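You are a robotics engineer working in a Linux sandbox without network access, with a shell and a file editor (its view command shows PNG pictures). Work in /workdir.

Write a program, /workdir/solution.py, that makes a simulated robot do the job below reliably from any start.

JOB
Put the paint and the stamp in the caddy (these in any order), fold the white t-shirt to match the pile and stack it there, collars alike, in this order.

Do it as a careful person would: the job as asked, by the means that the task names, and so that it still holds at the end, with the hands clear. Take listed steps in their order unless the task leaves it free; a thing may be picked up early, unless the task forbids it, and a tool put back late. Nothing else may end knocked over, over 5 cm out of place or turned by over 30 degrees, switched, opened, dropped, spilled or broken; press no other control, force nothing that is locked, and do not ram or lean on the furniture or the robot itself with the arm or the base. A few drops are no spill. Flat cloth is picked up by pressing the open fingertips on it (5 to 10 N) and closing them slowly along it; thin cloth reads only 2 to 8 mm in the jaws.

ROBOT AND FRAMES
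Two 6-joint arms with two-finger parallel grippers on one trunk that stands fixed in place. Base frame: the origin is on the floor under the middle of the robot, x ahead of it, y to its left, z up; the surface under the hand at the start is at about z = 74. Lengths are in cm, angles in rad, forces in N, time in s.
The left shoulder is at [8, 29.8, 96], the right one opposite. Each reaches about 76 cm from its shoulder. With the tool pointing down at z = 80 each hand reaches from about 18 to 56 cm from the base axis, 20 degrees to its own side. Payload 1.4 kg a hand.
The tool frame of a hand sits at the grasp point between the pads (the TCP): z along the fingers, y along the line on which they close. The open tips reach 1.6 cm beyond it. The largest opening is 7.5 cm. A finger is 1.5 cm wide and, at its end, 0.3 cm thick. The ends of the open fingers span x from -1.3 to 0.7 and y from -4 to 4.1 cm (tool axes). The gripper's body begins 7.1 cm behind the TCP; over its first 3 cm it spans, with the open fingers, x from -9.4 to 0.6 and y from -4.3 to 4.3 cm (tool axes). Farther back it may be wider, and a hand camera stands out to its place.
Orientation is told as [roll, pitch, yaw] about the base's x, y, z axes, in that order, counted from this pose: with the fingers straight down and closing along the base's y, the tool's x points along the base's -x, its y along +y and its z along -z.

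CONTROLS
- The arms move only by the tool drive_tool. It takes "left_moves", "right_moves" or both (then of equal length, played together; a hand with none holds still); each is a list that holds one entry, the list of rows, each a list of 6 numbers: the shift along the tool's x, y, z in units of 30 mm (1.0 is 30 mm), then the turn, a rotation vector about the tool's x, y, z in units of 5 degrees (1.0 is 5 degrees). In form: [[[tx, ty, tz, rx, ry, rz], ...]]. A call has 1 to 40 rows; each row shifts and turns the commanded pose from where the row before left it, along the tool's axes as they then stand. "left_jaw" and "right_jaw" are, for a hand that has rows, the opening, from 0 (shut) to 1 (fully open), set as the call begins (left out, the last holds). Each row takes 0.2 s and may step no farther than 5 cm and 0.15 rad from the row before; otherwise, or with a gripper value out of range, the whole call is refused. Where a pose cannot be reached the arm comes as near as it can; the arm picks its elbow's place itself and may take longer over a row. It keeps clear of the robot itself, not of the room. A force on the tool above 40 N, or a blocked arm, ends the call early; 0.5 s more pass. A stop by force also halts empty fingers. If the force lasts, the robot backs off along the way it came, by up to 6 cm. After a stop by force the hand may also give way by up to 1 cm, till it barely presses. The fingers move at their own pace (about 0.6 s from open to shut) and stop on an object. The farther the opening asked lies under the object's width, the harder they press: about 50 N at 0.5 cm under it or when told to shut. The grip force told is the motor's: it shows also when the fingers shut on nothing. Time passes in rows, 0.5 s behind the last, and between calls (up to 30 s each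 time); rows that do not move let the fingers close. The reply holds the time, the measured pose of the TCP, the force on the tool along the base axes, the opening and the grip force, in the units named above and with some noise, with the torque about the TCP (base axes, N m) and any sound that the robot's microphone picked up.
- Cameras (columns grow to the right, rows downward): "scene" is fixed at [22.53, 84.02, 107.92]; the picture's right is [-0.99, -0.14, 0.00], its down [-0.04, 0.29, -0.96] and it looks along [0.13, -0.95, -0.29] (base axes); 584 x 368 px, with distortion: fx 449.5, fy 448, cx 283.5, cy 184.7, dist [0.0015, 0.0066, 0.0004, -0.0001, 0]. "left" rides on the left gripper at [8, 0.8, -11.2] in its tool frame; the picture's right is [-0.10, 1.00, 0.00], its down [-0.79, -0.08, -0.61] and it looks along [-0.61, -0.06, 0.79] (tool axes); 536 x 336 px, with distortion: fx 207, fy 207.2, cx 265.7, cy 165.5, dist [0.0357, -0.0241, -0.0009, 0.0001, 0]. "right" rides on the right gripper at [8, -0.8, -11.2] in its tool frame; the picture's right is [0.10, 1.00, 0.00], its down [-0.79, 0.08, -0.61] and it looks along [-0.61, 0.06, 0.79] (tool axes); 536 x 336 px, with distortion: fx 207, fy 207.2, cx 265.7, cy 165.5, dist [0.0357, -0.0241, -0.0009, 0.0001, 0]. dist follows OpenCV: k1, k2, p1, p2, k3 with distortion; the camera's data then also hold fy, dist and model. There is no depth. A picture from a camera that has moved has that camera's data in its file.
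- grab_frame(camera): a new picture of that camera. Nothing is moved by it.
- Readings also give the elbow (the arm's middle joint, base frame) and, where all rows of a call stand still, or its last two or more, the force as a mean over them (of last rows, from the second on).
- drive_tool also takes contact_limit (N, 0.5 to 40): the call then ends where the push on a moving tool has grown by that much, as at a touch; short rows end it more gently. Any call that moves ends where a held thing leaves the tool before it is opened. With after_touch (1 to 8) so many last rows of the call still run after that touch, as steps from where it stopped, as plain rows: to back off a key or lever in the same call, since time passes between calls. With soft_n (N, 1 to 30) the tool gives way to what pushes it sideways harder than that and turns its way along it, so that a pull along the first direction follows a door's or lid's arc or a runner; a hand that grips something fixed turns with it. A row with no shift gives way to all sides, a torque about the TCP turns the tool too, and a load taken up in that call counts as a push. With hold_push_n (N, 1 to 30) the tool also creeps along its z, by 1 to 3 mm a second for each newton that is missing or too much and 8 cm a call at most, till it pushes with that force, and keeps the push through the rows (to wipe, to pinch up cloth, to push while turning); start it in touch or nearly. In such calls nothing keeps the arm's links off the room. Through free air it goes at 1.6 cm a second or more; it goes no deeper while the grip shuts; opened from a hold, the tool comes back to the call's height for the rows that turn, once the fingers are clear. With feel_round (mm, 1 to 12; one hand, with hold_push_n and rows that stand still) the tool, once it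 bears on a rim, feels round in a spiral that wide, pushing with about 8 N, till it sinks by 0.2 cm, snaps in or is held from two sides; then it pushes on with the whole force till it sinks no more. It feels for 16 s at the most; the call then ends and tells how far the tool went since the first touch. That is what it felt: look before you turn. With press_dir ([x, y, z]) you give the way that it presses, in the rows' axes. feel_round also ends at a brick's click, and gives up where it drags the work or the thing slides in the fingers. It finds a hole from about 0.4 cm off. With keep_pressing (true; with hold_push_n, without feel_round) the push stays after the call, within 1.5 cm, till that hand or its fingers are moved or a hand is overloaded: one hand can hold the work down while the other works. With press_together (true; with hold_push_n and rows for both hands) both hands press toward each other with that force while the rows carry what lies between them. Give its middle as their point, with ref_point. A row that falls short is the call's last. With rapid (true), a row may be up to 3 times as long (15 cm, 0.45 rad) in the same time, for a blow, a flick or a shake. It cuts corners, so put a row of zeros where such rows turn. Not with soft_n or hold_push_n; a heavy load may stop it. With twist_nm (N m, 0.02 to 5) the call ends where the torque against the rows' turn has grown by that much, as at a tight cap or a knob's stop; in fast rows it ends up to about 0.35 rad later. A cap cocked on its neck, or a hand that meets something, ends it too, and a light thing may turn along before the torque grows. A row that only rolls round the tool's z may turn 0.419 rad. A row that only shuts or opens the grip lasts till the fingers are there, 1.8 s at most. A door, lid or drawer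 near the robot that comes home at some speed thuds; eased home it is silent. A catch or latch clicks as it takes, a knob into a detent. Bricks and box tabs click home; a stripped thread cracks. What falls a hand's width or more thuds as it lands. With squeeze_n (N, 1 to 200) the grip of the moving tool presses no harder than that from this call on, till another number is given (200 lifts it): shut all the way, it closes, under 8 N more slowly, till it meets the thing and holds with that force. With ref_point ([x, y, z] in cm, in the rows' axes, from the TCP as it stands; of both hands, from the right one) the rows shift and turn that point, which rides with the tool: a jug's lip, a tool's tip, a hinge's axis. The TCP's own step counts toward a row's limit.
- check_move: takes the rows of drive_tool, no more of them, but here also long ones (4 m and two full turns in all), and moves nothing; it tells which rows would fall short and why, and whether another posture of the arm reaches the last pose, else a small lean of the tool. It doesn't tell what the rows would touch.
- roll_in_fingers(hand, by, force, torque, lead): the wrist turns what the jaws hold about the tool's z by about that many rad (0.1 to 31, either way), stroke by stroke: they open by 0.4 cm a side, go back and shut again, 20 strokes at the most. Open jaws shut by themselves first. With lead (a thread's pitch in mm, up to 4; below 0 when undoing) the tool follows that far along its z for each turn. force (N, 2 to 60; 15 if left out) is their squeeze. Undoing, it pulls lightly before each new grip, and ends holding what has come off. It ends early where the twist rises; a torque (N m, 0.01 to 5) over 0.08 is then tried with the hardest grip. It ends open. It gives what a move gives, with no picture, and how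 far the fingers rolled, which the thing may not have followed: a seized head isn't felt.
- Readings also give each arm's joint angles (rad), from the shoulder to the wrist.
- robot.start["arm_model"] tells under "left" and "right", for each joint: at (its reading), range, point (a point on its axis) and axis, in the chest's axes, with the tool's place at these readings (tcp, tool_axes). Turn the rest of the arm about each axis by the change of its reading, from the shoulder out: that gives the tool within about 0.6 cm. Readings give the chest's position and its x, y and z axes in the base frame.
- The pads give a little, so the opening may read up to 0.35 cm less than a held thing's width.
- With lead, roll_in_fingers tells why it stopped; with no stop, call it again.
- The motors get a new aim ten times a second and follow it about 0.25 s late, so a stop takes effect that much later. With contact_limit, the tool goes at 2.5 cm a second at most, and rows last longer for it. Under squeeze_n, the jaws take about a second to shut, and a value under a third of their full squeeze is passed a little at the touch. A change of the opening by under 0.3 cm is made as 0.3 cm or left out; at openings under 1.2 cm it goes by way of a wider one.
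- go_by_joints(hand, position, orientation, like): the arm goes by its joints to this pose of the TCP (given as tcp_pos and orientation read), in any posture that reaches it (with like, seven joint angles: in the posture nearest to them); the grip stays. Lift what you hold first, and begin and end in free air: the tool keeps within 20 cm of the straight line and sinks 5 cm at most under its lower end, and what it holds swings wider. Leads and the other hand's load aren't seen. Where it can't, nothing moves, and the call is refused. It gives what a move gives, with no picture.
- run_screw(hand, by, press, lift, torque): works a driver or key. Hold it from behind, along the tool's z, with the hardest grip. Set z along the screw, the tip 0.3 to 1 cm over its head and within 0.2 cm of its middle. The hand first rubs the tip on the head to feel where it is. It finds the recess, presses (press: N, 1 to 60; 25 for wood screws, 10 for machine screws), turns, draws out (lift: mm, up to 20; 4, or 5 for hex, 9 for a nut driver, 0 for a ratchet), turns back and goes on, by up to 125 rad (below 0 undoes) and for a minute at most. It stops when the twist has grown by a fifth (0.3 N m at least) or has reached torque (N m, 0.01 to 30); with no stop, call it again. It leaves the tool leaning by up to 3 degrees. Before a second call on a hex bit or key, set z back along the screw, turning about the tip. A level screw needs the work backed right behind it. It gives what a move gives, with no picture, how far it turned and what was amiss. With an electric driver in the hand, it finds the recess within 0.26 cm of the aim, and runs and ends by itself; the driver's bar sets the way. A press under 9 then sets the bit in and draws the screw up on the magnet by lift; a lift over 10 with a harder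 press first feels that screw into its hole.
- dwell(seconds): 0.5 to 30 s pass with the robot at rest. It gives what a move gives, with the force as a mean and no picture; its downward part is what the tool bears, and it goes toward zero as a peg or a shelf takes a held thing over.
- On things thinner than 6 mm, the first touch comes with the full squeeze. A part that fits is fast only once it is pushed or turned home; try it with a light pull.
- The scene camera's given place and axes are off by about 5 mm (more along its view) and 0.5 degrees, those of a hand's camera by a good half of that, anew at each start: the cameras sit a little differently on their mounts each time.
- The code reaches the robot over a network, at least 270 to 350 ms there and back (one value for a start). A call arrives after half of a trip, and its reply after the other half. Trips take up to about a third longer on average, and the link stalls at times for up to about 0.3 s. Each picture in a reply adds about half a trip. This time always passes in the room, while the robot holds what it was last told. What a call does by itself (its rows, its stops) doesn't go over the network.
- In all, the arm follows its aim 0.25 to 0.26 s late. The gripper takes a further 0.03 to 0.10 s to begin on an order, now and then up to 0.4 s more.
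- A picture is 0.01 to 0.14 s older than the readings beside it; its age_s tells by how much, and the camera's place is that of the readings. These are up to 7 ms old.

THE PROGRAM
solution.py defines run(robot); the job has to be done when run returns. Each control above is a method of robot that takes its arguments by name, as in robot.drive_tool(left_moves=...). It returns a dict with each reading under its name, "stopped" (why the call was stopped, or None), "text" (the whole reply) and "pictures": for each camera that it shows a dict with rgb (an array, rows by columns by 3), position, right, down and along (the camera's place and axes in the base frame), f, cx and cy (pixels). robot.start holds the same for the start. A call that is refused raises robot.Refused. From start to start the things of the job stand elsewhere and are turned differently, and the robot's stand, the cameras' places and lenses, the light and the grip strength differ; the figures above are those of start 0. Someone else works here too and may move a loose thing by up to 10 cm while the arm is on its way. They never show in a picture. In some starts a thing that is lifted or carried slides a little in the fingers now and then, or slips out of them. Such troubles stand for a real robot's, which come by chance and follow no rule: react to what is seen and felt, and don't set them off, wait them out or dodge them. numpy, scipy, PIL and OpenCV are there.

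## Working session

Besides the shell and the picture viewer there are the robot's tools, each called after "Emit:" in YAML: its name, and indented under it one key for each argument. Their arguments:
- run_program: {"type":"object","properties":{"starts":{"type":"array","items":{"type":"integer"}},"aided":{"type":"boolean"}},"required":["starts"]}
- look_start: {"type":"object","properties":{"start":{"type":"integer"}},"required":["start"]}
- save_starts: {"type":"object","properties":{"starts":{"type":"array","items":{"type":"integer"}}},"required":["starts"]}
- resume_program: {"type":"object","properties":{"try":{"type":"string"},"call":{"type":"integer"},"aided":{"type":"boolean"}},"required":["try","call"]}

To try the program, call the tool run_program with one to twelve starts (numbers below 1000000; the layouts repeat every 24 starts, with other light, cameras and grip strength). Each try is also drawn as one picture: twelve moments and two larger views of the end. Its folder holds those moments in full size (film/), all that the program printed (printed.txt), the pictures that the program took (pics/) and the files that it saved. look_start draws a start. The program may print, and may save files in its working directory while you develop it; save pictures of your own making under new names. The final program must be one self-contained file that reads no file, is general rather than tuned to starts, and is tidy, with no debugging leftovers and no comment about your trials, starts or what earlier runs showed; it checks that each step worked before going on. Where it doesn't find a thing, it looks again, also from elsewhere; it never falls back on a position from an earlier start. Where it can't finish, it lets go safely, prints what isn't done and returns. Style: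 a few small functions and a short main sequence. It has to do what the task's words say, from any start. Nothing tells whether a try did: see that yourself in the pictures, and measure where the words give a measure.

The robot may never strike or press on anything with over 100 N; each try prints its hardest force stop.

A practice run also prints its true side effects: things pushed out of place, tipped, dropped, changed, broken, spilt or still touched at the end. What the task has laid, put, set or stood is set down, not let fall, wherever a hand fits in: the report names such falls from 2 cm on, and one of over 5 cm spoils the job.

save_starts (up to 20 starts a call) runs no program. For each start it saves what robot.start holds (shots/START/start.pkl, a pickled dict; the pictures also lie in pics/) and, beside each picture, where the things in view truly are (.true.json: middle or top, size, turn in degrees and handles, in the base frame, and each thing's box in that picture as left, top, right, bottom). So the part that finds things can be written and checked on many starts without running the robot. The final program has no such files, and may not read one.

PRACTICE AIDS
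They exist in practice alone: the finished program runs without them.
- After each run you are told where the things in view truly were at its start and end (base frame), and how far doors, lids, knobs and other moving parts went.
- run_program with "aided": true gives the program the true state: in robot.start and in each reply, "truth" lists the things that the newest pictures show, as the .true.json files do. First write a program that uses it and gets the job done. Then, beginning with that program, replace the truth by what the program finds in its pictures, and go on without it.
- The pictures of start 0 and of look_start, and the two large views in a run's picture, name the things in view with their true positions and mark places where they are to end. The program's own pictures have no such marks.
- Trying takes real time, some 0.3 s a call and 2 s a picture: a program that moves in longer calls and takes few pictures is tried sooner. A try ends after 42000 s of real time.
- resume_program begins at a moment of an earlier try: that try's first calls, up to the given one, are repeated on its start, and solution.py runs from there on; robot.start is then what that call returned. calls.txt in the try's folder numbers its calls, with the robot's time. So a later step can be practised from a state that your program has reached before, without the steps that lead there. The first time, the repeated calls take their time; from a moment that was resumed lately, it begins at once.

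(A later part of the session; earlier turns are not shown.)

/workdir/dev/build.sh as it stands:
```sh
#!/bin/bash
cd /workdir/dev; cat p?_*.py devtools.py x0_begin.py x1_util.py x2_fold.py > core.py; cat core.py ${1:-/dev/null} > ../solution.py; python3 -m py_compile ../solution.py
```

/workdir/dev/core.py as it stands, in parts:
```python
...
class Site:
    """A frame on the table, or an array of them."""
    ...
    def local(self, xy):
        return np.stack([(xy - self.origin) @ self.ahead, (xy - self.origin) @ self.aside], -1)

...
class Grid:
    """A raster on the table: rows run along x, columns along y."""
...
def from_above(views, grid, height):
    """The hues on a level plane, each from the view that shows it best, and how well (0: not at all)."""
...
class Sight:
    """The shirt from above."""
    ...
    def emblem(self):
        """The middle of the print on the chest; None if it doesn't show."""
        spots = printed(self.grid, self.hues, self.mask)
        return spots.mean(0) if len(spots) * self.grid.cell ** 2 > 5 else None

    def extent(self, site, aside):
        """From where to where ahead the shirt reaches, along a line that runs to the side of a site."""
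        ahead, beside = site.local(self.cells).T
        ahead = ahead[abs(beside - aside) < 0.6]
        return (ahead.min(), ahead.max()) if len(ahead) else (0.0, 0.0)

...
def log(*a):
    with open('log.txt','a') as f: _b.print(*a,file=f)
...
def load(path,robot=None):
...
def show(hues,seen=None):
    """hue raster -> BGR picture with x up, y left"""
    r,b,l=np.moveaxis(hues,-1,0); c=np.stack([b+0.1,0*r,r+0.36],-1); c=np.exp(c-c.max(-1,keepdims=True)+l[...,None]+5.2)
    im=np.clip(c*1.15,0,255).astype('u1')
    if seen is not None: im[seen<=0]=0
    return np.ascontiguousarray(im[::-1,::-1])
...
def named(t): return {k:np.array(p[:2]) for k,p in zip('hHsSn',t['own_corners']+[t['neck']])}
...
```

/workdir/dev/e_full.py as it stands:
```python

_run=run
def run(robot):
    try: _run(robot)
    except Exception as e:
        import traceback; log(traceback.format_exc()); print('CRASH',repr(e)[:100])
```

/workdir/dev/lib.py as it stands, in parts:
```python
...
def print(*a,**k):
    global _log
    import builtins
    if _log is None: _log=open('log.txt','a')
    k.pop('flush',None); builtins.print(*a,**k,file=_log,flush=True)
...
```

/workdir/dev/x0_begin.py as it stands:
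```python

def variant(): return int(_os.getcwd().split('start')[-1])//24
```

```bash
cd /workdir/dev && cat p5_things.py p6_stow.py; cat dry2.py t20.py t19.py t37.py
```

```text
# ---------------------------------------------------------------- finding the rigid things

def rounded_box(half_length, half_width, corner, height):
    arcs = np.arange(0.1, 6.3, np.pi / 12)
    outline = np.sign(way(arcs).T) * [half_length - corner, half_width - corner] + corner * way(arcs).T
    return np.column_stack([outline, np.full(len(arcs), height)])


def turned_shape(*rings):
    return np.vstack([rounded_box(radius, radius, radius, height) for radius, height in rings])


class Kind:
    """What a thing looks like: its colour, the hull of its coloured parts, its half width and height."""

    def __init__(self, name, colour, hull, radius, height, loose=False):
        self.name, self.colour, self.hull = name, colour, hull
        self.radius, self.height, self.loose = radius, height, loose


PAINT = Kind("paint", scarlet, turned_shape((1.5, 0), (1.5, 4.0), (1.5, 5.2), (1.1, 5.8)), 1.5, 9.4, loose=True)
STAMP = Kind("stamp", wooden, turned_shape((1.9, 0), (1.9, 1.3), (1.4, 5), (0.8, 6.1)), 1.9, 6.2, loose=True)
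CADDY = Kind("caddy", teal, np.vstack([rounded_box(6.3, 4.05, 1, 0), rounded_box(6.5, 4.25, 1, 3.5)]), 4.25, 3.5)
PILE = Kind("pile", yellow, np.array([(a, side * b, height) for side in (1, -1) for height in (0.6, 3.6)
                                      for a, b in ((-10.5, 7.5), (-9.3, 8.5), (7.8, 8.5), (10.8, 4.8))]), 9.5, 4.2)
STACK = Kind("pile", lambda hues: yellow(hues) | white(hues), np.vstack([PILE.hull, rounded_box(10.8, 9.5, 2, 5.8)]), 9.5, 8.0)


class Thing:
    """A rigid thing where it was seen: the middle of its footprint and the heading of its long side."""

    def __init__(self, kind, place, lying=False):
        self.kind, self.xy, self.yaw, self.lying = kind, np.array(place[:2]), place[2], lying
        self.site = Site(self.xy, self.yaw)
        self.misfit = np.inf

    def hull(self):
        points = self.kind.hull
        if self.lying:
            points = (points - 3.1 * UP) @ turn([0, -np.pi / 2, 0]) + self.kind.radius * UP
        return points @ turn(-UP * self.yaw) + at(self.xy, 0)

    def near(self, goal, distance, angle):
        return np.linalg.norm(self.xy - goal.xy) < distance and abs(wrap(self.yaw - goal.yaw)) < angle

    def posts(self):
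        """Upright cylinders (x, y, radius, height) that stand for it as an obstacle."""
        kind = self.kind
        if not kind.loose:
            length, width = np.abs(kind.hull[:, :2]).max(0) - 2
            posts = [(a, b, 2.1, kind.height) for a in np.linspace(-length, length, 5) for b in (-width, 0, width)]
        elif self.lying:
            posts = [(a, 0, kind.radius if a < 2 else 0.8, 2 * kind.radius) for a in (-1.4, 1.4, kind.height - 3.9)]
        else:
            posts = [(0, 0, kind.radius, kind.height)]
        return np.array([(*self.site(a, b), r, h) for a, b, r, h in posts])


def coloured(view, kind):
    """The pixels that may show a kind: the print on the pile and the stamp's red rubber don't count."""
    hues = view.hues()
    mask = kind.colour(hues) * view.clear
    if kind.loose:
        mask = mask * (cv2.blur(1.0 * yellow(hues), (25, 25)) < 0.2)
    if kind is PAINT:
        labels = cv2.connectedComponents(mask)[1]
        rims = cv2.dilate(labels.astype(np.uint16), np.ones((9, 9))) * (labels == 0)
        wood, rim = (np.bincount(rims.ravel(), w.ravel(), labels.max() + 1) for w in (wooden(hues), rims > 0))
        mask = mask * (wood < 0.25 * rim + 1)[labels]
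    return mask


def likely_place(views, kind, table):
    """Where most views show the colour of a kind, with little of it round about."""
    grid, height, votes, count = table.grid, min(0.6 * kind.height, 4.5), 0.0, 0.3
    for view in views:
        eye = view.camera()[0]
        behind = eye[:2] + (grid.xy - eye[:2]) * (eye[2] - TABLE) / (eye[2] - TABLE - height)
        on_table = grid.value(table.inside, behind) > 0.5
        votes = votes + on_table * view.sample(coloured(view, kind), grid.points(height))
        count = count + on_table * view.sample(view.clear, grid.points(height))
    near, round_about = (cv2.GaussianBlur(votes / count, (0, 0), k * kind.radius / grid.cell) for k in (0.6, 2.5))
    score = near - round_about
    return grid.place(np.unravel_index(np.argmax(score), score.shape)) if score.max() > 0.08 else None


def tangents(view, kind, xy):
    """Directions in the picture and how far the thing near xy reaches along them, where its edge is in sight."""
    hues, mask = view.hues(), coloured(view, kind)
    reach = 4.5 if kind.loose else kind.radius
    near = np.column_stack(view.pixels(turned_shape((reach, 0), (reach, min(kind.height, 6))) + at(xy, 0)))
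    if np.abs(near).max() >= 999:
        return None
    region = cv2.fillConvexPoly(np.zeros_like(mask), cv2.convexHull(near.astype(np.int32)), 1) > 0
    labels = cv2.connectedComponents(mask)[1]
    within = np.bincount(labels[region], minlength=labels.max() + 1) * (np.arange(labels.max() + 1) > 0)
    keep = (within > max(6, 0.02 * within.max())) & (within > (0.5 if kind.loose else 0) * np.bincount(labels.ravel()))
    pixels = np.argwhere(keep[labels])[:, ::-1]
    if not len(pixels):
        return None
    hidden = (view.clear == 0) | (hues[..., 2] < -1.9) | (white(hues) & (kind is PILE))
    hidden = cv2.dilate(hidden.astype(np.uint8), np.ones((7, 7))) > 0
    corners = cv2.convexHull(pixels.astype(np.int32))[:, 0]
    directions = way(np.arange(24) * np.pi / 12).T
    ends = corners[np.argmax(corners @ directions.T, 0)]
    seen = ~hidden[ends[:, 1], ends[:, 0]]
    return (directions[seen], (ends * directions).sum(1)[seen] + 0.5) if seen.sum() >= 5 else None


def pile_print(views, xy):
    """The middle of the print on the pile's top shirt, which lies toward the end without the collar; or None."""
    grid = Grid(xy - 20, xy + 20, 0.25)
    hues, seen = from_above(views, grid, PILE.height)
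    spots = printed(grid, hues, largest(grid.closed(yellow(hues) & (seen > 0), 2)) & (seen > 0) & ~white(hues))
    return spots.mean(0) if len(spots) * grid.cell ** 2 > 4 else None


def find(views, kind, table, expected=None):
    """The place at which a kind's hull fits its outline in the views best; None if it isn't in sight."""
    xy = expected.xy if expected else likely_place(views, kind, table)
    sights = [(v, v.camera(), tangents(v, kind, xy)) for v in views] if xy is not None else []
    sights = [s for s in sights if s[2] is not None]
    if not sights:
        return None

    def misfit(place, lying):
        """The outline may be that of the upper part alone, as the caddy hides the foot of what stands in it."""
        hull, upper, gaps = Thing(kind, place, lying).hull(), kind.hull[:, 2] >= 3.5 * kind.loose, []
        for view, camera, (directions, ends) in sights:
            beyond = np.column_stack(view.pixels(hull, camera, float)) @ directions.T - ends
            whole, part = beyond.max(0), beyond[upper].max(0)
            gaps.append(np.where(abs(whole) < abs(part), whole, part) * min(np.linalg.norm(hull[0] - camera[0]), 30) / 207)
        return np.concatenate(gaps + [0.02 * (place[:2] - xy)])

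    starts = [(0.0, False)] + [(yaw, kind.loose) for yaw in np.arange(1, 9) * np.pi / 4]
    mark = pile_print(views, xy) if kind is PILE and not expected else None
    found = []
    for yaw, lying in [(expected.yaw, False)] if expected else starts:
        fit = least_squares(misfit, [*xy, yaw], args=(lying,), loss="soft_l1", f_scale=0.2, max_nfev=25, ftol=1e-3)
        thing = Thing(kind, fit.x, lying)
        thing.misfit = np.mean(np.minimum(np.abs(fit.fun), 1.5)) + 0.08 * lying
        if kind is PILE and not expected and (mark is None or thing.site.local(mark)[0] > -1):
            thing.misfit += 1
        found.append(thing)
    return min(found, key=lambda thing: thing.misfit)


class Table:
    """The table top as far as it was seen: how far inside its edge each place lies."""

    def __init__(self, views):
        self.grid = Grid((-15, -90), (90, 65), 0.5)
        hues, seen = from_above(views, self.grid, 0)
        top = convex(largest(self.grid.opened(bare(hues) & (seen > 0), 1.5)))
        self.inside = -self.grid.distance(np.pad(top[1:-1, 1:-1], 1))


# ---------------------------------------------------------------- the paint and the stamp

def look_at(rig, xy, twists=(-0.6, 0.6)):
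    """Pictures of a place from above, taken by the nearer hand."""
    hand, views = nearer(xy), []
    for twist in twists:
        pose = vantage(rig, hand, xy, twist=twist)
        if pose is not None:
            rig.travel({hand: pose, other(hand): parked(other(hand))}, jaws={hand: 7.5})
            views.append(rig.look(hand))
    return views


def locate(rig, kind, near=None):
    """Look for a thing near a place, then all over the table, and note it as an obstacle."""
    for attempt in range(4):
        if near is None:
            thing = find(tour(rig), kind, rig.table)
        else:
            thing = find(look_at(rig, near, (-0.6, 0.6) if attempt % 2 == 0 else (-1.3, 0, 1.3)), kind, rig.table)
            if thing and thing.misfit < 0.6 and np.linalg.norm(thing.xy - near) < (5 if attempt < 2 else 15):
                return rig.note(thing)
        near = thing.xy if thing else None
    raise Failed(f"the {kind.name} was not found")


def take_stock(rig):
    """Calibrate the arms and find what is on the table."""
    views = survey(rig)
    rig.table = Table(views)
    for kind in (CADDY, STAMP, PAINT, PILE):
        thing = find(views, kind, rig.table)
        if thing and thing.misfit < 0.6 and kind is not PILE:
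            rig.note(thing)
        else:
            locate(rig, kind, thing and thing.xy)
    heap = largest_white(rig, views)
    rig.shirt, rig.obstacles["shirt"] = heap.mean(0), np.array([(*xy, 1.5, 6) for xy in heap[::20]])


def margin_in(caddy, thing):
    """How far a thing stays from the caddy's walls, on their inside."""
    posts = thing.posts()
    return ([6.0, 3.8] - np.abs(caddy.site.local(posts[:, :2])) - posts[:, 2:3]).min()


def berth(caddy, thing, stowed):
    """The thing as it is to end in the caddy: clear of the walls and of what is there, the low stamp at the near end."""
    def worth(goal):
        gaps = [np.linalg.norm(a[:2] - b[:2]) - a[2] - b[2] for a in goal.posts() for t in stowed for b in t.posts()]
        return min([margin_in(caddy, goal), 1.2] + [0.5 * gap for gap in gaps]) + 0.02 * (goal.xy - caddy.xy) @ end

    base = BASE[nearer(caddy.xy)][:2]
    end = caddy.site.ahead * np.sign(caddy.site.ahead @ (base - caddy.xy if thing.kind is STAMP else caddy.xy - base))
    yaw = caddy.yaw + np.pi * (np.cos(caddy.yaw - thing.yaw) < 0)
    spots = [caddy.xy + a * way(yaw) + b * perp(way(yaw)) for a in np.arange(-3.6, 3.7, 0.3) for b in np.arange(-1.5, 1.6, 0.5)]
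    return max((Thing(thing.kind, [*xy, yaw], thing.lying) for xy in spots), key=worth)


def holds_for(rig, thing, goal):
    """The hand, and its poses at the thing and at its goal, that leave the most room."""
    height = thing.kind.radius + 0.3 if thing.lying else 4.7
    plans = []
    for hand in HANDS:
        for tilt in np.arange(0, 0.85, 0.14):
            def worth(xy, yaw):
                poses = [(at(xy, height + lift), attitude(yaw, tilt)) for lift in (0.4, 7)]
                return min(0.15, *[rig.room(hand, pose, 5.5) for pose in poses]) - 0.02 * abs(wrap(yaw - azimuth(hand, xy)))

            if thing.lying:
                yaws = max([(thing.yaw + k, goal.yaw + k) for k in (0, np.pi)],
                           key=lambda pair: min(worth(thing.xy, pair[0]), worth(goal.xy, pair[1])))
            else:
                yaws = [max(azimuth(hand, t.xy) + np.arange(-1.5, 1.6, 0.5), key=lambda yaw: worth(t.xy, yaw))
                        for t in (thing, goal)]
            room = min(worth(thing.xy, yaws[0]), worth(goal.xy, yaws[1]))
            plans.append((room - 0.05 * tilt, hand, height, tilt, yaws))
    return max(plans, key=lambda plan: plan[0])[1:]


def carry(rig, hand, thing, goal, height, tilt, yaws):
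    """Take a held thing to above its goal, no higher than what stands in the way asks for."""
    posts = np.vstack(list(rig.obstacles.values()))
    ends = [wrap(yaw - azimuth(hand, t.xy)) + azimuth(hand, t.xy) for yaw, t in zip(yaws, (thing, goal))]
    poses = []
    for share in np.linspace(0, 1, 2 + int(np.linalg.norm(goal.xy - thing.xy) / 3)):
        xy, R = thing.xy + share * (goal.xy - thing.xy), attitude(ends[0] + share * (ends[1] - ends[0]), tilt)
        near = np.linalg.norm(posts[:, :2] - xy, axis=1) - posts[:, 2] < 10
        poses.append((at(xy, height + 1.8 + posts[near, 3].max(initial=0)), R))
    return rig.move({hand: poses}, step=3.5)


def pick_up(rig, hand, thing, height, R):
    """Look once more from just above a thing and take it; false if it has moved or isn't held."""
    rig.travel({hand: (at(thing.xy, 13), R), other(hand): parked(other(hand))}, jaws={hand: 7.5})
    seen = find([rig.look(hand)], thing.kind, rig.table)
    if not seen or np.linalg.norm(seen.xy - thing.xy) > 2 or seen.misfit > 0.6:
        return False
    xy = (thing.xy + seen.xy) / 2
    grasp = at(xy, height), R
    if not rig.move({hand: [(at(xy, 13), R), grasp]}, step=2, jaws={hand: 6.2}):
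        return False
    rig.settle({hand: grasp}, 0.4)
    rig.grip({hand: 0}, rows=6, squeeze_n=16)
    return 1.0 < rig.opening(hand) < 4.3


def gone(view, caddy):
    """Whether a picture shows bare table where the caddy should stand."""
    points = np.array([[at(caddy.site(a, b), 2) for a in np.linspace(-5.5, 5.5, 12) for b in np.linspace(-3.3, 3.3, 8)]])
    in_sight = view.sample(view.clear, points) > 0.99
    return (in_sight & bare(view.sample(view.hues(), points))).sum() > 0.12 * in_sight.sum() + 2


def set_down(rig, hand, xy, height, R):
    """Lower a held thing till it stands; false if it lands on something higher."""
    rig.settle({hand: (at(xy, rig.pose(hand)[0][2] - TABLE), R)}, 0.3)
    rig.move({hand: [(at(xy, height + 1.5), R)]}, step=1.5)
    rig.move({hand: [(at(xy, height - 0.1), R)]}, step=0.6, pressing=True)
    return rig.pose(hand)[0][2] < TABLE + height + 2


def put_in_caddy(rig, thing, caddy, stowed):
    """One go at taking a thing to the caddy; if it can't be set down in it, it goes back to where it stood."""
    goal = berth(caddy, thing, stowed)
    with rig.ignoring(thing.kind.name, "caddy"):
        hand, height, tilt, yaws = holds_for(rig, thing, goal)
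    with rig.ignoring(thing.kind.name):
        held = pick_up(rig, hand, thing, height, attitude(yaws[0], tilt))
        width = rig.opening(hand)
        if held:
            arrived = carry(rig, hand, thing, goal, height, tilt, yaws) and not gone(rig.look(hand), caddy)
            if rig.opening(hand) > 1.0 and not (arrived and set_down(rig, hand, goal.xy, height, attitude(yaws[1], tilt))):
                carry(rig, hand, Thing(thing.kind, [*rig.pose(hand)[0][:2], 0]), thing, height, tilt, yaws[::-1])
                set_down(rig, hand, thing.xy, height - 0.4, attitude(yaws[0], tilt))
    rig.grip({hand: min(width + 1.6, 7.5)}, squeeze_n=200)
    p, R = rig.pose(hand)
    rig.move({hand: [(at(p, 13.5), R)]}, step=2.5)
    return p[:2]


def stow(rig):
    """Put the stamp and the paint in the caddy, and see that they are in it."""
    for _ in range(10):
        caddy = rig.things[CADDY]
        stowed = [rig.things[k] for k in (STAMP, PAINT) if margin_in(caddy, rig.things[k]) > -1.5]
        waiting = [rig.things[k] for k in (STAMP, PAINT) if rig.things[k] not in stowed]
        if not waiting:
            return
        locate(rig, waiting[0].kind, put_in_caddy(rig, waiting[0], caddy, stowed))
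        locate(rig, CADDY, caddy.xy)
    raise Failed("the paint and the stamp are not both in the caddy")
import sys,os,numpy as np,time
os.makedirs('/tmp/dry_start0',exist_ok=True); os.chdir('/tmp/dry_start0'); open('log.txt','w')
sys.path.insert(0,'/workdir'); import solution as S
from scipy.spatial.transform import Rotation
ld=lambda p:S.load('/workdir/runs/'+p+'.pkl')
rig,views,t=ld(sys.argv[1]); sc=S.load('/workdir/dev/scenes.pkl')[16][0]
class Fake:
    Refused=RuntimeError
    def __init__(s): s.start=dict(rig.now); s.now=dict(rig.now)
    def grab_frame(s,camera): return {'pictures':{camera:views[-1].lens}}
    def dwell(s,seconds): return s.now|{"text":""}
    def drive_tool(s,**k):
        n=dict(s.now); n['text']=''; n['stopped']=None
        for h in S.HANDS:
            if h+'_moves' in k:
                p=np.array(n[h+'_tcp_pos'],float); R=Rotation.from_euler('xyz',n[h+'_orientation']).as_matrix()@S.DOWN
                p,R=AIM.get(h,(p,R))
                for r in k[h+'_moves'][0]:
                    r=np.array(r); assert np.linalg.norm(r[:3])*3<=5 and np.linalg.norm(r[3:])*np.radians(5)<=.15,r
                    p=p+R@r[:3]*3; R=R@Rotation.from_rotvec(r[3:]*5,degrees=True).as_matrix()
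                    if S.joints(h,p,R)[1]<-0.01: n['text']='OUT OF RANGE'
                n[h+'_tcp_pos']=list(p); n[h+'_orientation']=list(Rotation.from_matrix(R@S.DOWN).as_euler('xyz'))
            if h+'_jaw' in k: n[h+'_opening']=max(0.3,7.5*k[h+'_jaw'])
        s.now=n; return n
AIM={}
rig.robot=S.Spy(Fake()); rig.robot.rig=rig; rig.things={}; rig.obstacles={}; rig.mounts={h:views[-1].mount[0] for h in S.HANDS}; rig.aim={h:rig.read(h) for h in S.HANDS}
for th in sc.things.values(): rig.note(th)
c=rig.things[S.CADDY]; st=rig.note(S.berth(c,S.Thing(S.STAMP,[0,0,0]),[])); rig.note(S.berth(c,S.Thing(S.PAINT,[0,0,0]),[st])); rig.obstacles['shirt']=np.array([[40,-10,5,5.]])
S.Rig.look=lambda s,h:views[-1]
sights=[]
for p in sys.argv[2:]+[sys.argv[1]]:
    r,v,t=ld(p); sights.append(S.Sight(r,v,t['centre']))
r,v,t=ld('026_start232/f16'); half=S.Sight(r,v,t['centre'],1.0)
def see(rig,near,height=0.5):
    s=half if height==1.0 else sights.pop(0); rig.shirt=s.middle; return s
S.see_shirt=see; S.find_shirt=lambda rig:see(rig,0)
def loc(rig,kind,near=None): return rig.note(S.Thing(kind,[*near,rig.things[kind].yaw]))
S.locate=loc; S.see_caddy=lambda rig,e:rig.note(e); S.see_again=lambda rig,e:rig.note(e); S.take_stock=S.stow=lambda rig:None
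S.Rig_=S.Rig; S.Rig=lambda robot:rig; S.Spy_=S.Spy
fl=S.fold_line
def fl2(rig,plan):
    keep=plan.crease; plan.crease=S.Site((34,-2.6),np.pi)
    try: fl(rig,plan)
    except S.Missed as e: S.log('missed',e)
    plan.crease=keep; return plan.line(keep)
S.fold_line=fl2; S.save=lambda *a:None
t0=time.time()
try: S.run(rig.robot._r)
finally: print(time.time()-t0)
from core import *
import core,sys,time
from t19 import pic,S
core.log=lambda *a:L.append(a)
class R: truth=None
for n in map(int,sys.argv[1:]):
    L=[]; rig,heap=S[n]; t0=time.time(); caddy=rig.things[CADDY]; home=rig.things[PILE]; rig.robot=R
    st=rig.note(berth(caddy,Thing(STAMP,[0,0,0]),[])); pa=rig.note(berth(caddy,Thing(PAINT,[0,0,0]),[st]))
    rig.obstacles["shirt"]=np.array([(*xy,1.5,6) for xy in heap[::20]])
    im,px,poly=pic(rig); poly(heap[::20],(120,120,120))
    park=parking(rig); poly(park.hull(),(160,130,0)); msg=f'{n} park {park.xy}'
    if park is not caddy:
        hand,poses=plan_slide(rig,caddy,park,list(product((-1.5,0,1.5),(-4.15,4.15),(0,np.pi))),1.8,2.6,LOAD)
        with rig.ignoring('caddy'): msg+=f' {hand} start room {rig.room(hand,poses[0],2.6):.2f} tilt {np.arccos(-poses[0][1][2,2]):.1f} twist {twist_of(hand,poses[0]):.1f}'
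        with rig.ignoring(*LOAD): msg+=f' way {min(rig.room(hand,p,2.6) for p in poses):.2f}'
        cv2.polylines(im,[np.array([px(p[0]) for p in poses])],False,(160,130,0))
    rig.note(park); [rig.obstacles.pop(k) for k in('stamp','paint','shirt')]
    plan=plan_stacking(rig,1 if n%2 else -1); msg+=f' | {np.round(plan.dev[:4],1)}'
    c=plan.crease; poly([c(*p) for p in BY_MIDDLE.outline],(0,0,0))
    hand,poses=plan_slide(rig,home,plan.pile,[(0,0,k*np.pi/6) for k in range(12)],4.2,7.5,['pile'])
    with rig.ignoring('pile'): msg+=f' drag {hand} {min(rig.room(hand,p,7.5) for p in poses):.2f}'
    rig.note(plan.pile); true=[Thing(STACK,[*plan.pile.xy,plan.pile.yaw])]
    class Stop(Exception): pass
    P=[]
    def mv(goals,**k):
        (h,ps),=goals.items()
        if len(ps)==2 and k.get('step')==1.3:
            with rig.ignoring('pile'): P.append(round(min(rig.room(h,p,0) for p in ps),2))
            cv2.line(im,px(ps[0][0]),px(ps[1][0]),(0,0,255) if h=='right' else (255,0,0),2)
    rig.move=mv; rig.travel=rig.settle=lambda *a,**k:None
    def ss(rig,e): poly(e.hull(),(0,220,250)); true.append(e); return rig.note(e)
    core.see_stack=ss
    try: push_home(rig,home)
    except Failed: msg+=' FAILED'
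    r=resting_place(home); print(msg,'pushes',[float(p) for p in P],'rest',r.xy-home.xy,round(r.yaw-home.yaw,1),'shelf',round(off_shelf(r.posts()[:,:2]).min()-2.1,1),'end',true[-1].xy-r.xy,round(time.time()-t0),flush=True)
    cv2.putText(im,f'{n}',(5,20),0,.7,(0,0,255),2); cv2.imwrite(f'/tmp/pl_{n:02d}.png',im)
from core import *
import sys,time
S=load('scenes.pkl'); tiles=[]
def pic(rig):
    g=rig.table.grid; im=np.where((rig.table.inside>0)[...,None],255,200).astype('u1').repeat(3,2)[::-1,::-1].copy()
    im=cv2.resize(im,None,fx=1.5,fy=1.5); px=lambda p:tuple(int(1.5*v) for v in topx(g,p))
    cv2.rectangle(im,px((16,43.5)),px((-15,-43.5)),(60,60,60),-1)
    def poly(pts,c,t=1): cv2.polylines(im,[cv2.convexHull(np.array([px(p) for p in pts]))],True,c,t)
    for k,c in((PILE,(0,180,200)),(CADDY,(160,130,0))): poly(rig.things[k].hull(),c,2)
    return im,px,poly
if __name__=='__main__':
  for n in map(int,sys.argv[1:]):
    rig,heap=S[n]; rig.obstacles.pop('caddy'); t0=time.time()
    for side in(1,-1):
        im,px,poly=pic(rig); sp=Space(rig)
        d,td=BY_DIAGONAL.site(sp,side); ld=sp.least; s,ts=BY_SLEEVES.site(sp,side); ls=sp.least
        poly([s(*p) for p in BY_SLEEVES.outline],(180,180,180))
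        plan=plan_stacking(rig,-side)
        poly(plan.pile.hull(),(0,180,200)); c=plan.crease; poly([c(*p) for p in BY_MIDDLE.outline],(0,0,0))
        for P in(plan.line(c),plan.rim(plan.pile.site).ends(0,plan.half),c.ends(0,-side*14)):
            for h,col in zip(HANDS,((255,0,0),(0,0,255))): cv2.circle(im,px(P[h]),3,col,-1)
        cv2.circle(im,px(plan.dev[-1]),3,(0,180,200),-1)
        ex=[]
        for a,z in ZIGZAG:
            P=plan.rim(plan.pile.site).ends(a,plan.half); L=plan.line(c); G=plan.rim(plan.pile.site).ends(0,plan.half); tr=bearing_of(G)-bearing_of(L)
            poses,room=choose(rig,{h:carrying_options(h,[*P[h],z+4.2],np.clip(wrap(easier_yaw(h,L[h],G[h],c.angle+np.pi/2,tr)[0]+tr-azimuth(h,P[h])),-1.8,1.8),0.1) for h in HANDS},2.0); ex.append((round(room,2),round(apart(poses,2.0),1)))
        print(f'{n} s{side}: diag {td:.1f} ({ld.min():.0f}@{ld.argmin()}) sleeves {ts:.1f} ({ls.min():.0f}@{ls.argmin()}) stack side {plan.side} collar {plan.collar} move {np.linalg.norm(plan.pile.xy-rig.things[PILE].xy):.0f}',np.round(plan.dev[:5],1),'all',np.round([p[0] for p in rig.dev],1),'pinch',round(plan_line(rig,L,G,c.angle+np.pi/2)[1],2),np.array(ex).T.tolist(),flush=True)
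        cv2.putText(im,f'{n} {side}',(5,20),0,.7,(0,0,255),2); cv2.imwrite(f'/tmp/pl_{n:02d}_{side}.png',im)
    print(time.time()-t0)
from core import *
import core,sys,time
from t19 import pic,S
from multiprocessing import Pool
def show_plan(rig,lab):
    im,px,poly=pic(rig); t,used=workplace(rig); X,side,plan,tx,D,td,W,tw=rig.dev2
    poly(BY_SLEEVES.covers(X),(0,160,0),2); poly(BY_MIDDLE.covers(plan.crease),(0,0,0),2); poly(BY_DIAGONAL.covers(D),(200,150,255)); poly(TO_SWAP.covers(W),(255,200,150)); poly(plan.pile.hull(),(0,180,200))
    cv2.circle(im,px(route(Space(rig,without=['pile']),rig.things[PILE],plan.pile)[3].xy),3,(0,180,200),-1)
    for P in(plan.line(plan.crease),plan.rim(plan.pile.site).ends(0,plan.half),X.ends(0,side*23)):
        for h,col in zip(HANDS,((255,0,0),(0,0,255))): cv2.circle(im,px(P[h]),3,col,-1)
    cv2.putText(im,lab,(5,42),0,.8,(0,0,255),2)
    return im[20:-25],f'{lab}: all {t:.1f} X {tx:.1f} a{X.angle:.1f} s{side} | held {plan.side} collar {plan.collar} {plan.dev} a{wrap(plan.crease.angle+np.pi):.1f} pile {wrap(plan.pile.yaw):.1f} | D {td:.1f} W {tw:.1f}'
def one(n):
    rig,heap=S[n]; t0=time.time(); m2=show_plan(rig,str(n))[1].split(' X')[0]
    with rig.ignoring(*LOAD): im,m=show_plan(rig,str(n))
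    return im,m+f' | stay {m2} {time.time()-t0:.0f}s'
if __name__=='__main__':
    with Pool(2) as p: R=p.map(one,range(24))
    for im,m in R: print(m)
    T=[r[0] for r in R]
    cv2.imwrite('v.png',cv2.resize(np.vstack([np.hstack(T[i:i+6]) for i in range(0,24,6)]),None,fx=.7,fy=.7,interpolation=cv2.INTER_AREA))
```

```bash
cd /workdir/dev && cat devtools.py | head -120; ls /workdir/runs | tail -30; nproc; free -g
```

```text
# ---- development only
import time as _time, pickle as _pickle, builtins as _b, os as _os
np.set_printoptions(precision=2, suppress=True, linewidth=200)
def log(*a):
    with open('log.txt','a') as f: _b.print(*a,file=f)
class Spy:
    def __init__(s,robot):
        s._r=robot; s.start=robot.start; s.Refused=robot.Refused; s.n=0; s.t0=_time.time(); s.truth=robot.start.get('truth'); s.rig=None; s.tag=''; s.piles=[]; s.last=None
    def __getattr__(s,name):
        def f(**kw):
            r=getattr(s._r,name)(**kw); s.n+=1
            if r.get('truth'):
                s.truth=r['truth']; s.piles=[t for t in s.truth if 'yellow' in t['name'] and t['centre'][2]>76] or s.piles; s.last=next((t for t in s.truth if t['name'].startswith('white')),s.last)
            if 'left_tcp_pos' in r:
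                hs=[h for h in HANDS if h+'_moves' in kw] or HANDS
                extra=[l[:170] for l in r['text'].split('\n') if not l.startswith(('left_','right_','t:','chest','left joints','right joints'))]
                def P(h):
                    R=Rotation.from_euler('xyz',r[h+'_orientation']).as_matrix()@DOWN
                    return corrected(h,(np.array(r[h+'_tcp_pos']),R),s.rig.error[h])[0] if s.rig else 0
                import inspect
                who='/'.join(fr.function for fr in inspect.stack(0)[1:7][::-1] if fr.function not in('drive','run','<module>','f','_run_code','_run_module_as_main'))
                log(f"#{s.n} t={r['t']} w={_time.time()-s.t0:.0f} {who[-40:]}",*[f"| {h[0]} {P(h)} F{r[h+'_force']} o{r[h+'_opening']} g{r[h+'_gripper_force']}" for h in hs],*extra)
            return r
        return f
    def shirt(s):
        return s.last
def _strip(o):
    import copy
    return o
def save(name,obj):
    class P(_pickle.Pickler):
        def persistent_id(s,o):
            return 'robot' if isinstance(o,Spy) else 'K'+next(k for k in('PAINT','STAMP','CADDY','PILE','STACK') if globals()[k] is o) if isinstance(o,Kind) else None
        def reducer_override(s,o):
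            if type(o).__module__==Rig.__module__ and not isinstance(o,type) and hasattr(o,'__dict__') and type(o).__name__ in globals():
                d=dict(o.__dict__)
                if isinstance(o,View):
                    for k in('shade','rgb','clear','known_hues'): d.pop(k)
                if isinstance(o,Rig): d['now']={k:v for k,v in d['now'].items() if k!='pictures'}; d.pop('dev',None)
                if isinstance(o,Grid): d['shape']=d.pop('xy').shape[:2]
                if isinstance(o,Table): d['inside']=d['inside'].astype('f2')
                return (dict,(),None,None,iter(list(d.items())+[('__cls__',type(o).__name__)]))
            return NotImplemented
    try:
        with open(name+'.pkl','wb') as f: P(f).dump(obj)
    except Exception as e: log('SAVE FAILED',name,repr(e)[:200])
def load(path,robot=None):
    class U(_pickle.Unpickler):
        def persistent_load(s,pid): return robot if pid=='robot' else globals()[pid[1:]]
    memo={}; views=[]
    def fix(o):
        if id(o) in memo: return memo[id(o)]
        if isinstance(o,dict) and '__cls__' in o:
            c=globals()[o['__cls__']]; n=c.__new__(c); memo[id(o)]=n
            n.__dict__.update({k:fix(v) for k,v in o.items() if k!='__cls__'})
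            if c is View: views.append(n)
            if c is Grid and 'shape' in o: n.xy=n.low+n.cell*np.stack(np.meshgrid(*map(np.arange,n.shape),indexing='ij'),-1)
            if c is Table: n.inside=n.inside.astype(float)
            return n
        if isinstance(o,dict): return {k:fix(v) for k,v in o.items()}
        if isinstance(o,(list,tuple)): return type(o)(fix(v) for v in o)
        return o
    raw=U(open(path,'rb')).load(); out=fix(raw)
    for v in views:
        rgb=np.asarray(v.lens['rgb'],np.float32)+4; v.shade=np.log(rgb.mean(2)); v.rgb=cv2.GaussianBlur(rgb,(0,0),0.8); v.clear=v.unhidden(); v.known_hues=None
    return out
def show(hues,seen=None):
    """hue raster -> BGR picture with x up, y left"""
    r,b,l=np.moveaxis(hues,-1,0); c=np.stack([b+0.1,0*r,r+0.36],-1); c=np.exp(c-c.max(-1,keepdims=True)+l[...,None]+5.2)
    im=np.clip(c*1.15,0,255).astype('u1')
    if seen is not None: im[seen<=0]=0
    return np.ascontiguousarray(im[::-1,::-1])
def topx(grid,xy):
    i,j=(np.asarray(xy)[:2]-grid.low)/grid.cell; H,W=grid.xy.shape[:2]
    return int(round(W-1-j)),int(round(H-1-i))
def gridlines(im,grid,step=10):
    hi=grid.xy[-1,-1]
    for x in np.arange(np.ceil(grid.low[0]/step)*step,hi[0],step):
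        for y in np.arange(np.ceil(grid.low[1]/step)*step,hi[1],step):
            cv2.circle(im,topx(grid,(x,y)),1,(0,0,0),-1)
        cv2.putText(im,f'{x:.0f}',(0,topx(grid,(x,0))[1]+4),0,.35,(0,255,0))
    for y in np.arange(np.ceil(grid.low[1]/step)*step,hi[1],step): cv2.putText(im,f'{y:.0f}',(topx(grid,(0,y))[0]-8,im.shape[0]-3),0,.35,(0,255,0))
    return im
def snap(rig,cam,name):
    cv2.imwrite(name+'.png',rig.robot.grab_frame(camera=cam)['pictures'][cam]['rgb'][:,:,::-1])

_look=Rig.look
def _look2(rig,hand):
    v=_look(rig,hand); _os.makedirs('v',exist_ok=True); save(f'v/{rig.robot.n:03d}',v); return v
Rig.look=_look2
031_start38
031_start39
031_start44
031_start46
032_start26
032_start27
032_start30
032_start32
032_start33
032_start34
032_start35
032_start37
032_start38
032_start39
032_start44
032_start46
033_start39
034_start39
035_start48
035_start49
035_start51
035_start52
035_start53
035_start55
035_start56
035_start57
035_start58
035_start60
035_start61
035_start65
2
               total        used        free      shared  buff/cache   available
Mem:               3           0           3           0           0           3
Swap:              0           0           0
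```

```bash
cd /workdir/dev && grep -n -A14 "^def hem_corners\|^def plan_corners" old/v035/p8_shirt.py old/v035/p7_cloth.py; cat t33.py; cat ed.py; ls ../runs/035*/h*.pkl
```

```text
old/v035/p8_shirt.py:109:def hem_corners(sight, body):
old/v035/p8_shirt.py-110-    """Where to pinch the hem's corners, and the direction from the shirt toward them."""
old/v035/p8_shirt.py-111-    return [sight.corner(unit(side * body.aside - body.ahead)) for side in (1, -1)], -body.ahead
old/v035/p8_shirt.py-112-
old/v035/p8_shirt.py-113-
old/v035/p8_shirt.py-114-def triangle_corners(sight):
old/v035/p8_shirt.py-115-    """The same for a shirt that is folded along a diagonal: its apex and that end which looks like a sleeve."""
old/v035/p8_shirt.py-116-    hull = sight.hull()
old/v035/p8_shirt.py-117-    a, b = hull[list(np.unravel_index(np.argmax(cdist(hull, hull)), (len(hull),) * 2))]
old/v035/p8_shirt.py-118-    base = Site((a + b) / 2, heading(perp(b - a) * max((hull - a) @ perp(b - a), key=abs)))
old/v035/p8_shirt.py-119-    apex = sight.corner(base.ahead)
old/v035/p8_shirt.py-120-    ends = [sight.corner(unit(side * base.aside + 0.25 * base.ahead)) for side in (1, -1)]
old/v035/p8_shirt.py-121-    sleeve, hem = sorted(ends, key=lambda end: 100 * sight.sharpness(end[0], 14) - np.linalg.norm(end[0] - apex[0]))
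old/v035/p8_shirt.py-122-    line = apex[0] - sleeve[0]
old/v035/p8_shirt.py-123-    if np.linalg.norm(b - a) < 42 or base.local(apex[0])[0] < 14 or np.linalg.norm(line) < 20:
--
old/v035/p7_cloth.py:43:def plan_corners(rig, corners, hands=HANDS):
old/v035/p7_cloth.py-44-    """For each hand the place and tool axes of the best pinch at corners (place, heading), and the room that it leaves."""
old/v035/p7_cloth.py-45-    plans = []
old/v035/p7_cloth.py-46-    for order in permutations(hands, len(corners)):
old/v035/p7_cloth.py-47-        options = {h: pinch_options(rig, h, xy, easier_yaw(h, xy, xy, yaw, 0)[0], 1.0) for h, (xy, yaw) in zip(order, corners)}
old/v035/p7_cloth.py-48-        poses, room = choose(rig, options, 4.0)
old/v035/p7_cloth.py-49-        plans.append(({h: (xy, poses[h][1]) for h, (xy, yaw) in zip(order, corners)}, room))
old/v035/p7_cloth.py-50-    return max(plans, key=lambda plan: plan[1])
old/v035/p7_cloth.py-51-
old/v035/p7_cloth.py-52-
old/v035/p7_cloth.py-53-def plan_line(rig, places, goals, yaw):
old/v035/p7_cloth.py-54-    """The same for a line with a place for each hand, with the wrists set for carrying it to goals."""
old/v035/p7_cloth.py-55-    turned = bearing_of(goals) - bearing_of(places)
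old/v035/p7_cloth.py-56-    poses, room = choose(rig, {h: pinch_options(rig, h, xy, easier_yaw(h, xy, goals[h], yaw, turned)[0], 0.3)
old/v035/p7_cloth.py-57-                               for h, xy in places.items()}, 4.5)
from core import *
T=[]
for f in ['035_start57/h344','035_start61/h517','035_start65/h318','035_start52/h299']:
    rig,views,t=load('/workdir/runs/'+f+'.pkl'); s=Sight(rig,views,rig.shirt,1.0)
    g=Grid(s.middle-[16,28],s.middle+[16,28],0.07); hues,seen=from_above(views,g,0.8); im=show(hues,seen)
    for k,p in named(t).items(): cv2.putText(im,k,np.array(topx(g,p))+[-3,3],0,.6,(255,0,0),2)
    T.append(im[:450,:790])
cv2.imwrite('v.png',np.vstack([np.hstack(T[:2]),np.hstack(T[2:])]))
def sub(f,a,b,n=1):
    s=open(f).read(); assert s.count(a)>=1,(f,a[:60]); open(f,'w').write(s.replace(a,b) if n==0 else s.replace(a,b,n))
def cut(f,start,end,new):
    s=open(f).read(); i=s.index(start); j=s.index(end,i) if end else len(s); open(f,'w').write(s[:i]+new+s[j:])
../runs/035_start48/h210.pkl
../runs/035_start48/h328.pkl
../runs/035_start49/h346.pkl
../runs/035_start49/h450.pkl
../runs/035_start52/h299.pkl
../runs/035_start56/h218.pkl
../runs/035_start56/h314.pkl
../runs/035_start57/h241.pkl
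../runs/035_start57/h344.pkl
../runs/035_start58/h290.pkl
../runs/035_start60/h265.pkl
../runs/035_start60/h375.pkl
../runs/035_start61/h332.pkl
../runs/035_start61/h517.pkl
../runs/035_start65/h318.pkl
```

```bash
cd /workdir/dev && cat > t38.py <<'EOF'
from core import *
import glob,sys
T=[]
for f in sorted(glob.glob('/workdir/runs/035*/h*.pkl')):
    rig,views,t=load(f); sight=Sight(rig,views,rig.shirt,1.0); N=named(t)
    L=[l for l in open(f.rsplit('/',1)[0]+'/log.txt') if l.startswith(('HALVED','TRUTH h'))]
    k=[i for i,l in enumerate(L) if l.startswith('TRUTH '+f.split('/')[-1][:-4]+' ')][0]; w=L[k-1].replace('[',' ').replace(']',' ').split()
    site=Site([float(w[1]),float(w[2])],float(w[3])); e=sight.emblem()
    ex=[round(-sight.extent(site,b)[0],1) for b in (-15,-14,-13,-11,-8,0,8,11,13,14,15)]
    print(f[-20:-4],np.array(ex),'print',e is not None and site.local(e),{k:tuple(np.round(site.local(p),1).tolist()) for k,p in N.items() if k in 'hHn'})
    g=Grid((-28,-26),(4,26),0.14); g.xy=site(g.xy[...,:1],g.xy[...,1:]); hues,seen=from_above(views,g,0.8); im=show(hues,seen)
    cv2.putText(im,f[-14:-4],(3,14),0,.5,(0,0,255)); T.append(im)
T+=[T[0]*0]*(-len(T)%4)
cv2.imwrite('v.png',np.vstack([np.hstack(T[i:i+4]) for i in range(0,len(T),4)]))
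EOF
./build.sh e_full.py; python3 t38.py
```

```text
035_start48/h210 [21.3 21.3 21.4 21.6 22.  22.8 22.9 21.9 13.8 13.3 12.6] print [-3.79 -1.78] {'h': (-21.2, -18.0), 'H': (-22.3, 8.5), 'n': (-15.9, -3.0)}
035_start48/h328 [12.7 22.2 22.2 22.  22.1 22.7 22.7 22.7 22.7 22.4 21.4] print [-5.84  2.21] {'h': (-22.4, -14.4), 'H': (-21.3, 12.3), 'n': (-19.3, 1.9)}
035_start49/h346 [18.3 18.3 18.2 17.9 18.5 19.7 19.9 19.  17.9 17.5 16.9] print [-7.2   1.07] {'h': (-19.1, -15.6), 'H': (-15.7, 15.4), 'n': (-20.5, 0.8)}
035_start49/h450 [18.6 18.6 18.5 18.1 19.4 19.6 19.6 18.6 17.7 17.3 17.1] print [-7.36  0.48] {'h': (-19.0, -16.1), 'H': (-17.4, 16.4), 'n': (-20.3, 0.2)}
035_start52/h299 [22.7 22.7 22.7 22.9 23.1 23.5 23.1 22.6 22.1 21.5 21.3] print [-5.9 -0.3] {'h': (-22.9, -15.7), 'H': (-21.4, 14.1), 'n': (-18.9, -0.6)}
035_start56/h218 [-0.   7.6 10.8 14.6 17.8 21.4 23.7 18.8 14.2 11.4  9.1] print [-6.92  2.29] {'h': (-8.4, -0.2), 'H': (-24.2, 8.8), 'n': (-19.3, -3.6)}
035_start56/h314 [15.  15.4 15.8 17.2 18.6 19.7 20.1 19.8 20.2 20.2 16.8] print [-6.85  0.23] {'h': (-12.5, -16.8), 'H': (-20.5, 13.5), 'n': (-20.1, 1.0)}
035_start57/h241 [ 0.6  2.1  3.5  7.2 12.5 20.7 20.9 20.2 19.6 19.3 19. ] print [-6.77 -3.  ] {'h': (-15.9, -2.2), 'H': (-19.0, 15.5), 'n': (-20.0, -0.9)}
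035_start57/h344 [18.1 18.1 18.3 19.2 20.4 20.8 21.  21.1 21.4 21.1 16.3] print [-7.43  0.5 ] {'h': (-18.1, -16.9), 'H': (-22.0, 13.9), 'n': (-21.4, 2.0)}
035_start58/h290 [15.9 16.1 16.5 17.2 18.5 19.  19.6 20.2 20.2 16.6 16. ] print [-6.77 -0.31] {'h': (-15.6, -18.1), 'H': (-20.2, 12.7), 'n': (-19.7, 0.9)}
035_start60/h265 [19.9 20.  19.9 20.  20.2 20.1 20.5 20.4 20.4 16.7 14.9] print [-4.6   0.47] {'h': (-19.9, -17.0), 'H': (-20.5, 14.3), 'n': (-17.8, 1.4)}
035_start60/h375 [21.2 21.2 21.2 21.3 21.7 22.7 22.5 22.5 22.3 22.3 19. ] print [-4.09 -0.49] {'h': (-21.8, -17.6), 'H': (-22.7, 12.7), 'n': (-17.8, 0.4)}
035_start61/h332 [22.8 22.8 23.1 23.2 23.6 23.7 23.1 22.7 22.3 22.4 22.4] print [-6.41 -0.79] {'h': (-22.8, -15.1), 'H': (-21.9, 14.5), 'n': (-18.6, 0.0)}
035_start61/h517 [18.8 18.8 18.9 19.6 20.4 21.  20.9 20.  20.4 20.3 20.3] print [-7.63  0.28] {'h': (-18.8, -15.6), 'H': (-21.1, 15.0), 'n': (-21.4, 1.7)}
035_start65/h318 [21.8 21.8 21.3 21.4 21.2 21.2 21.4 20.7 20.  19.5 19.1] print [-7.79  0.59] {'h': (-21.7, -14.2), 'H': (-18.1, 14.2), 'n': (-21.6, -0.8)}
```

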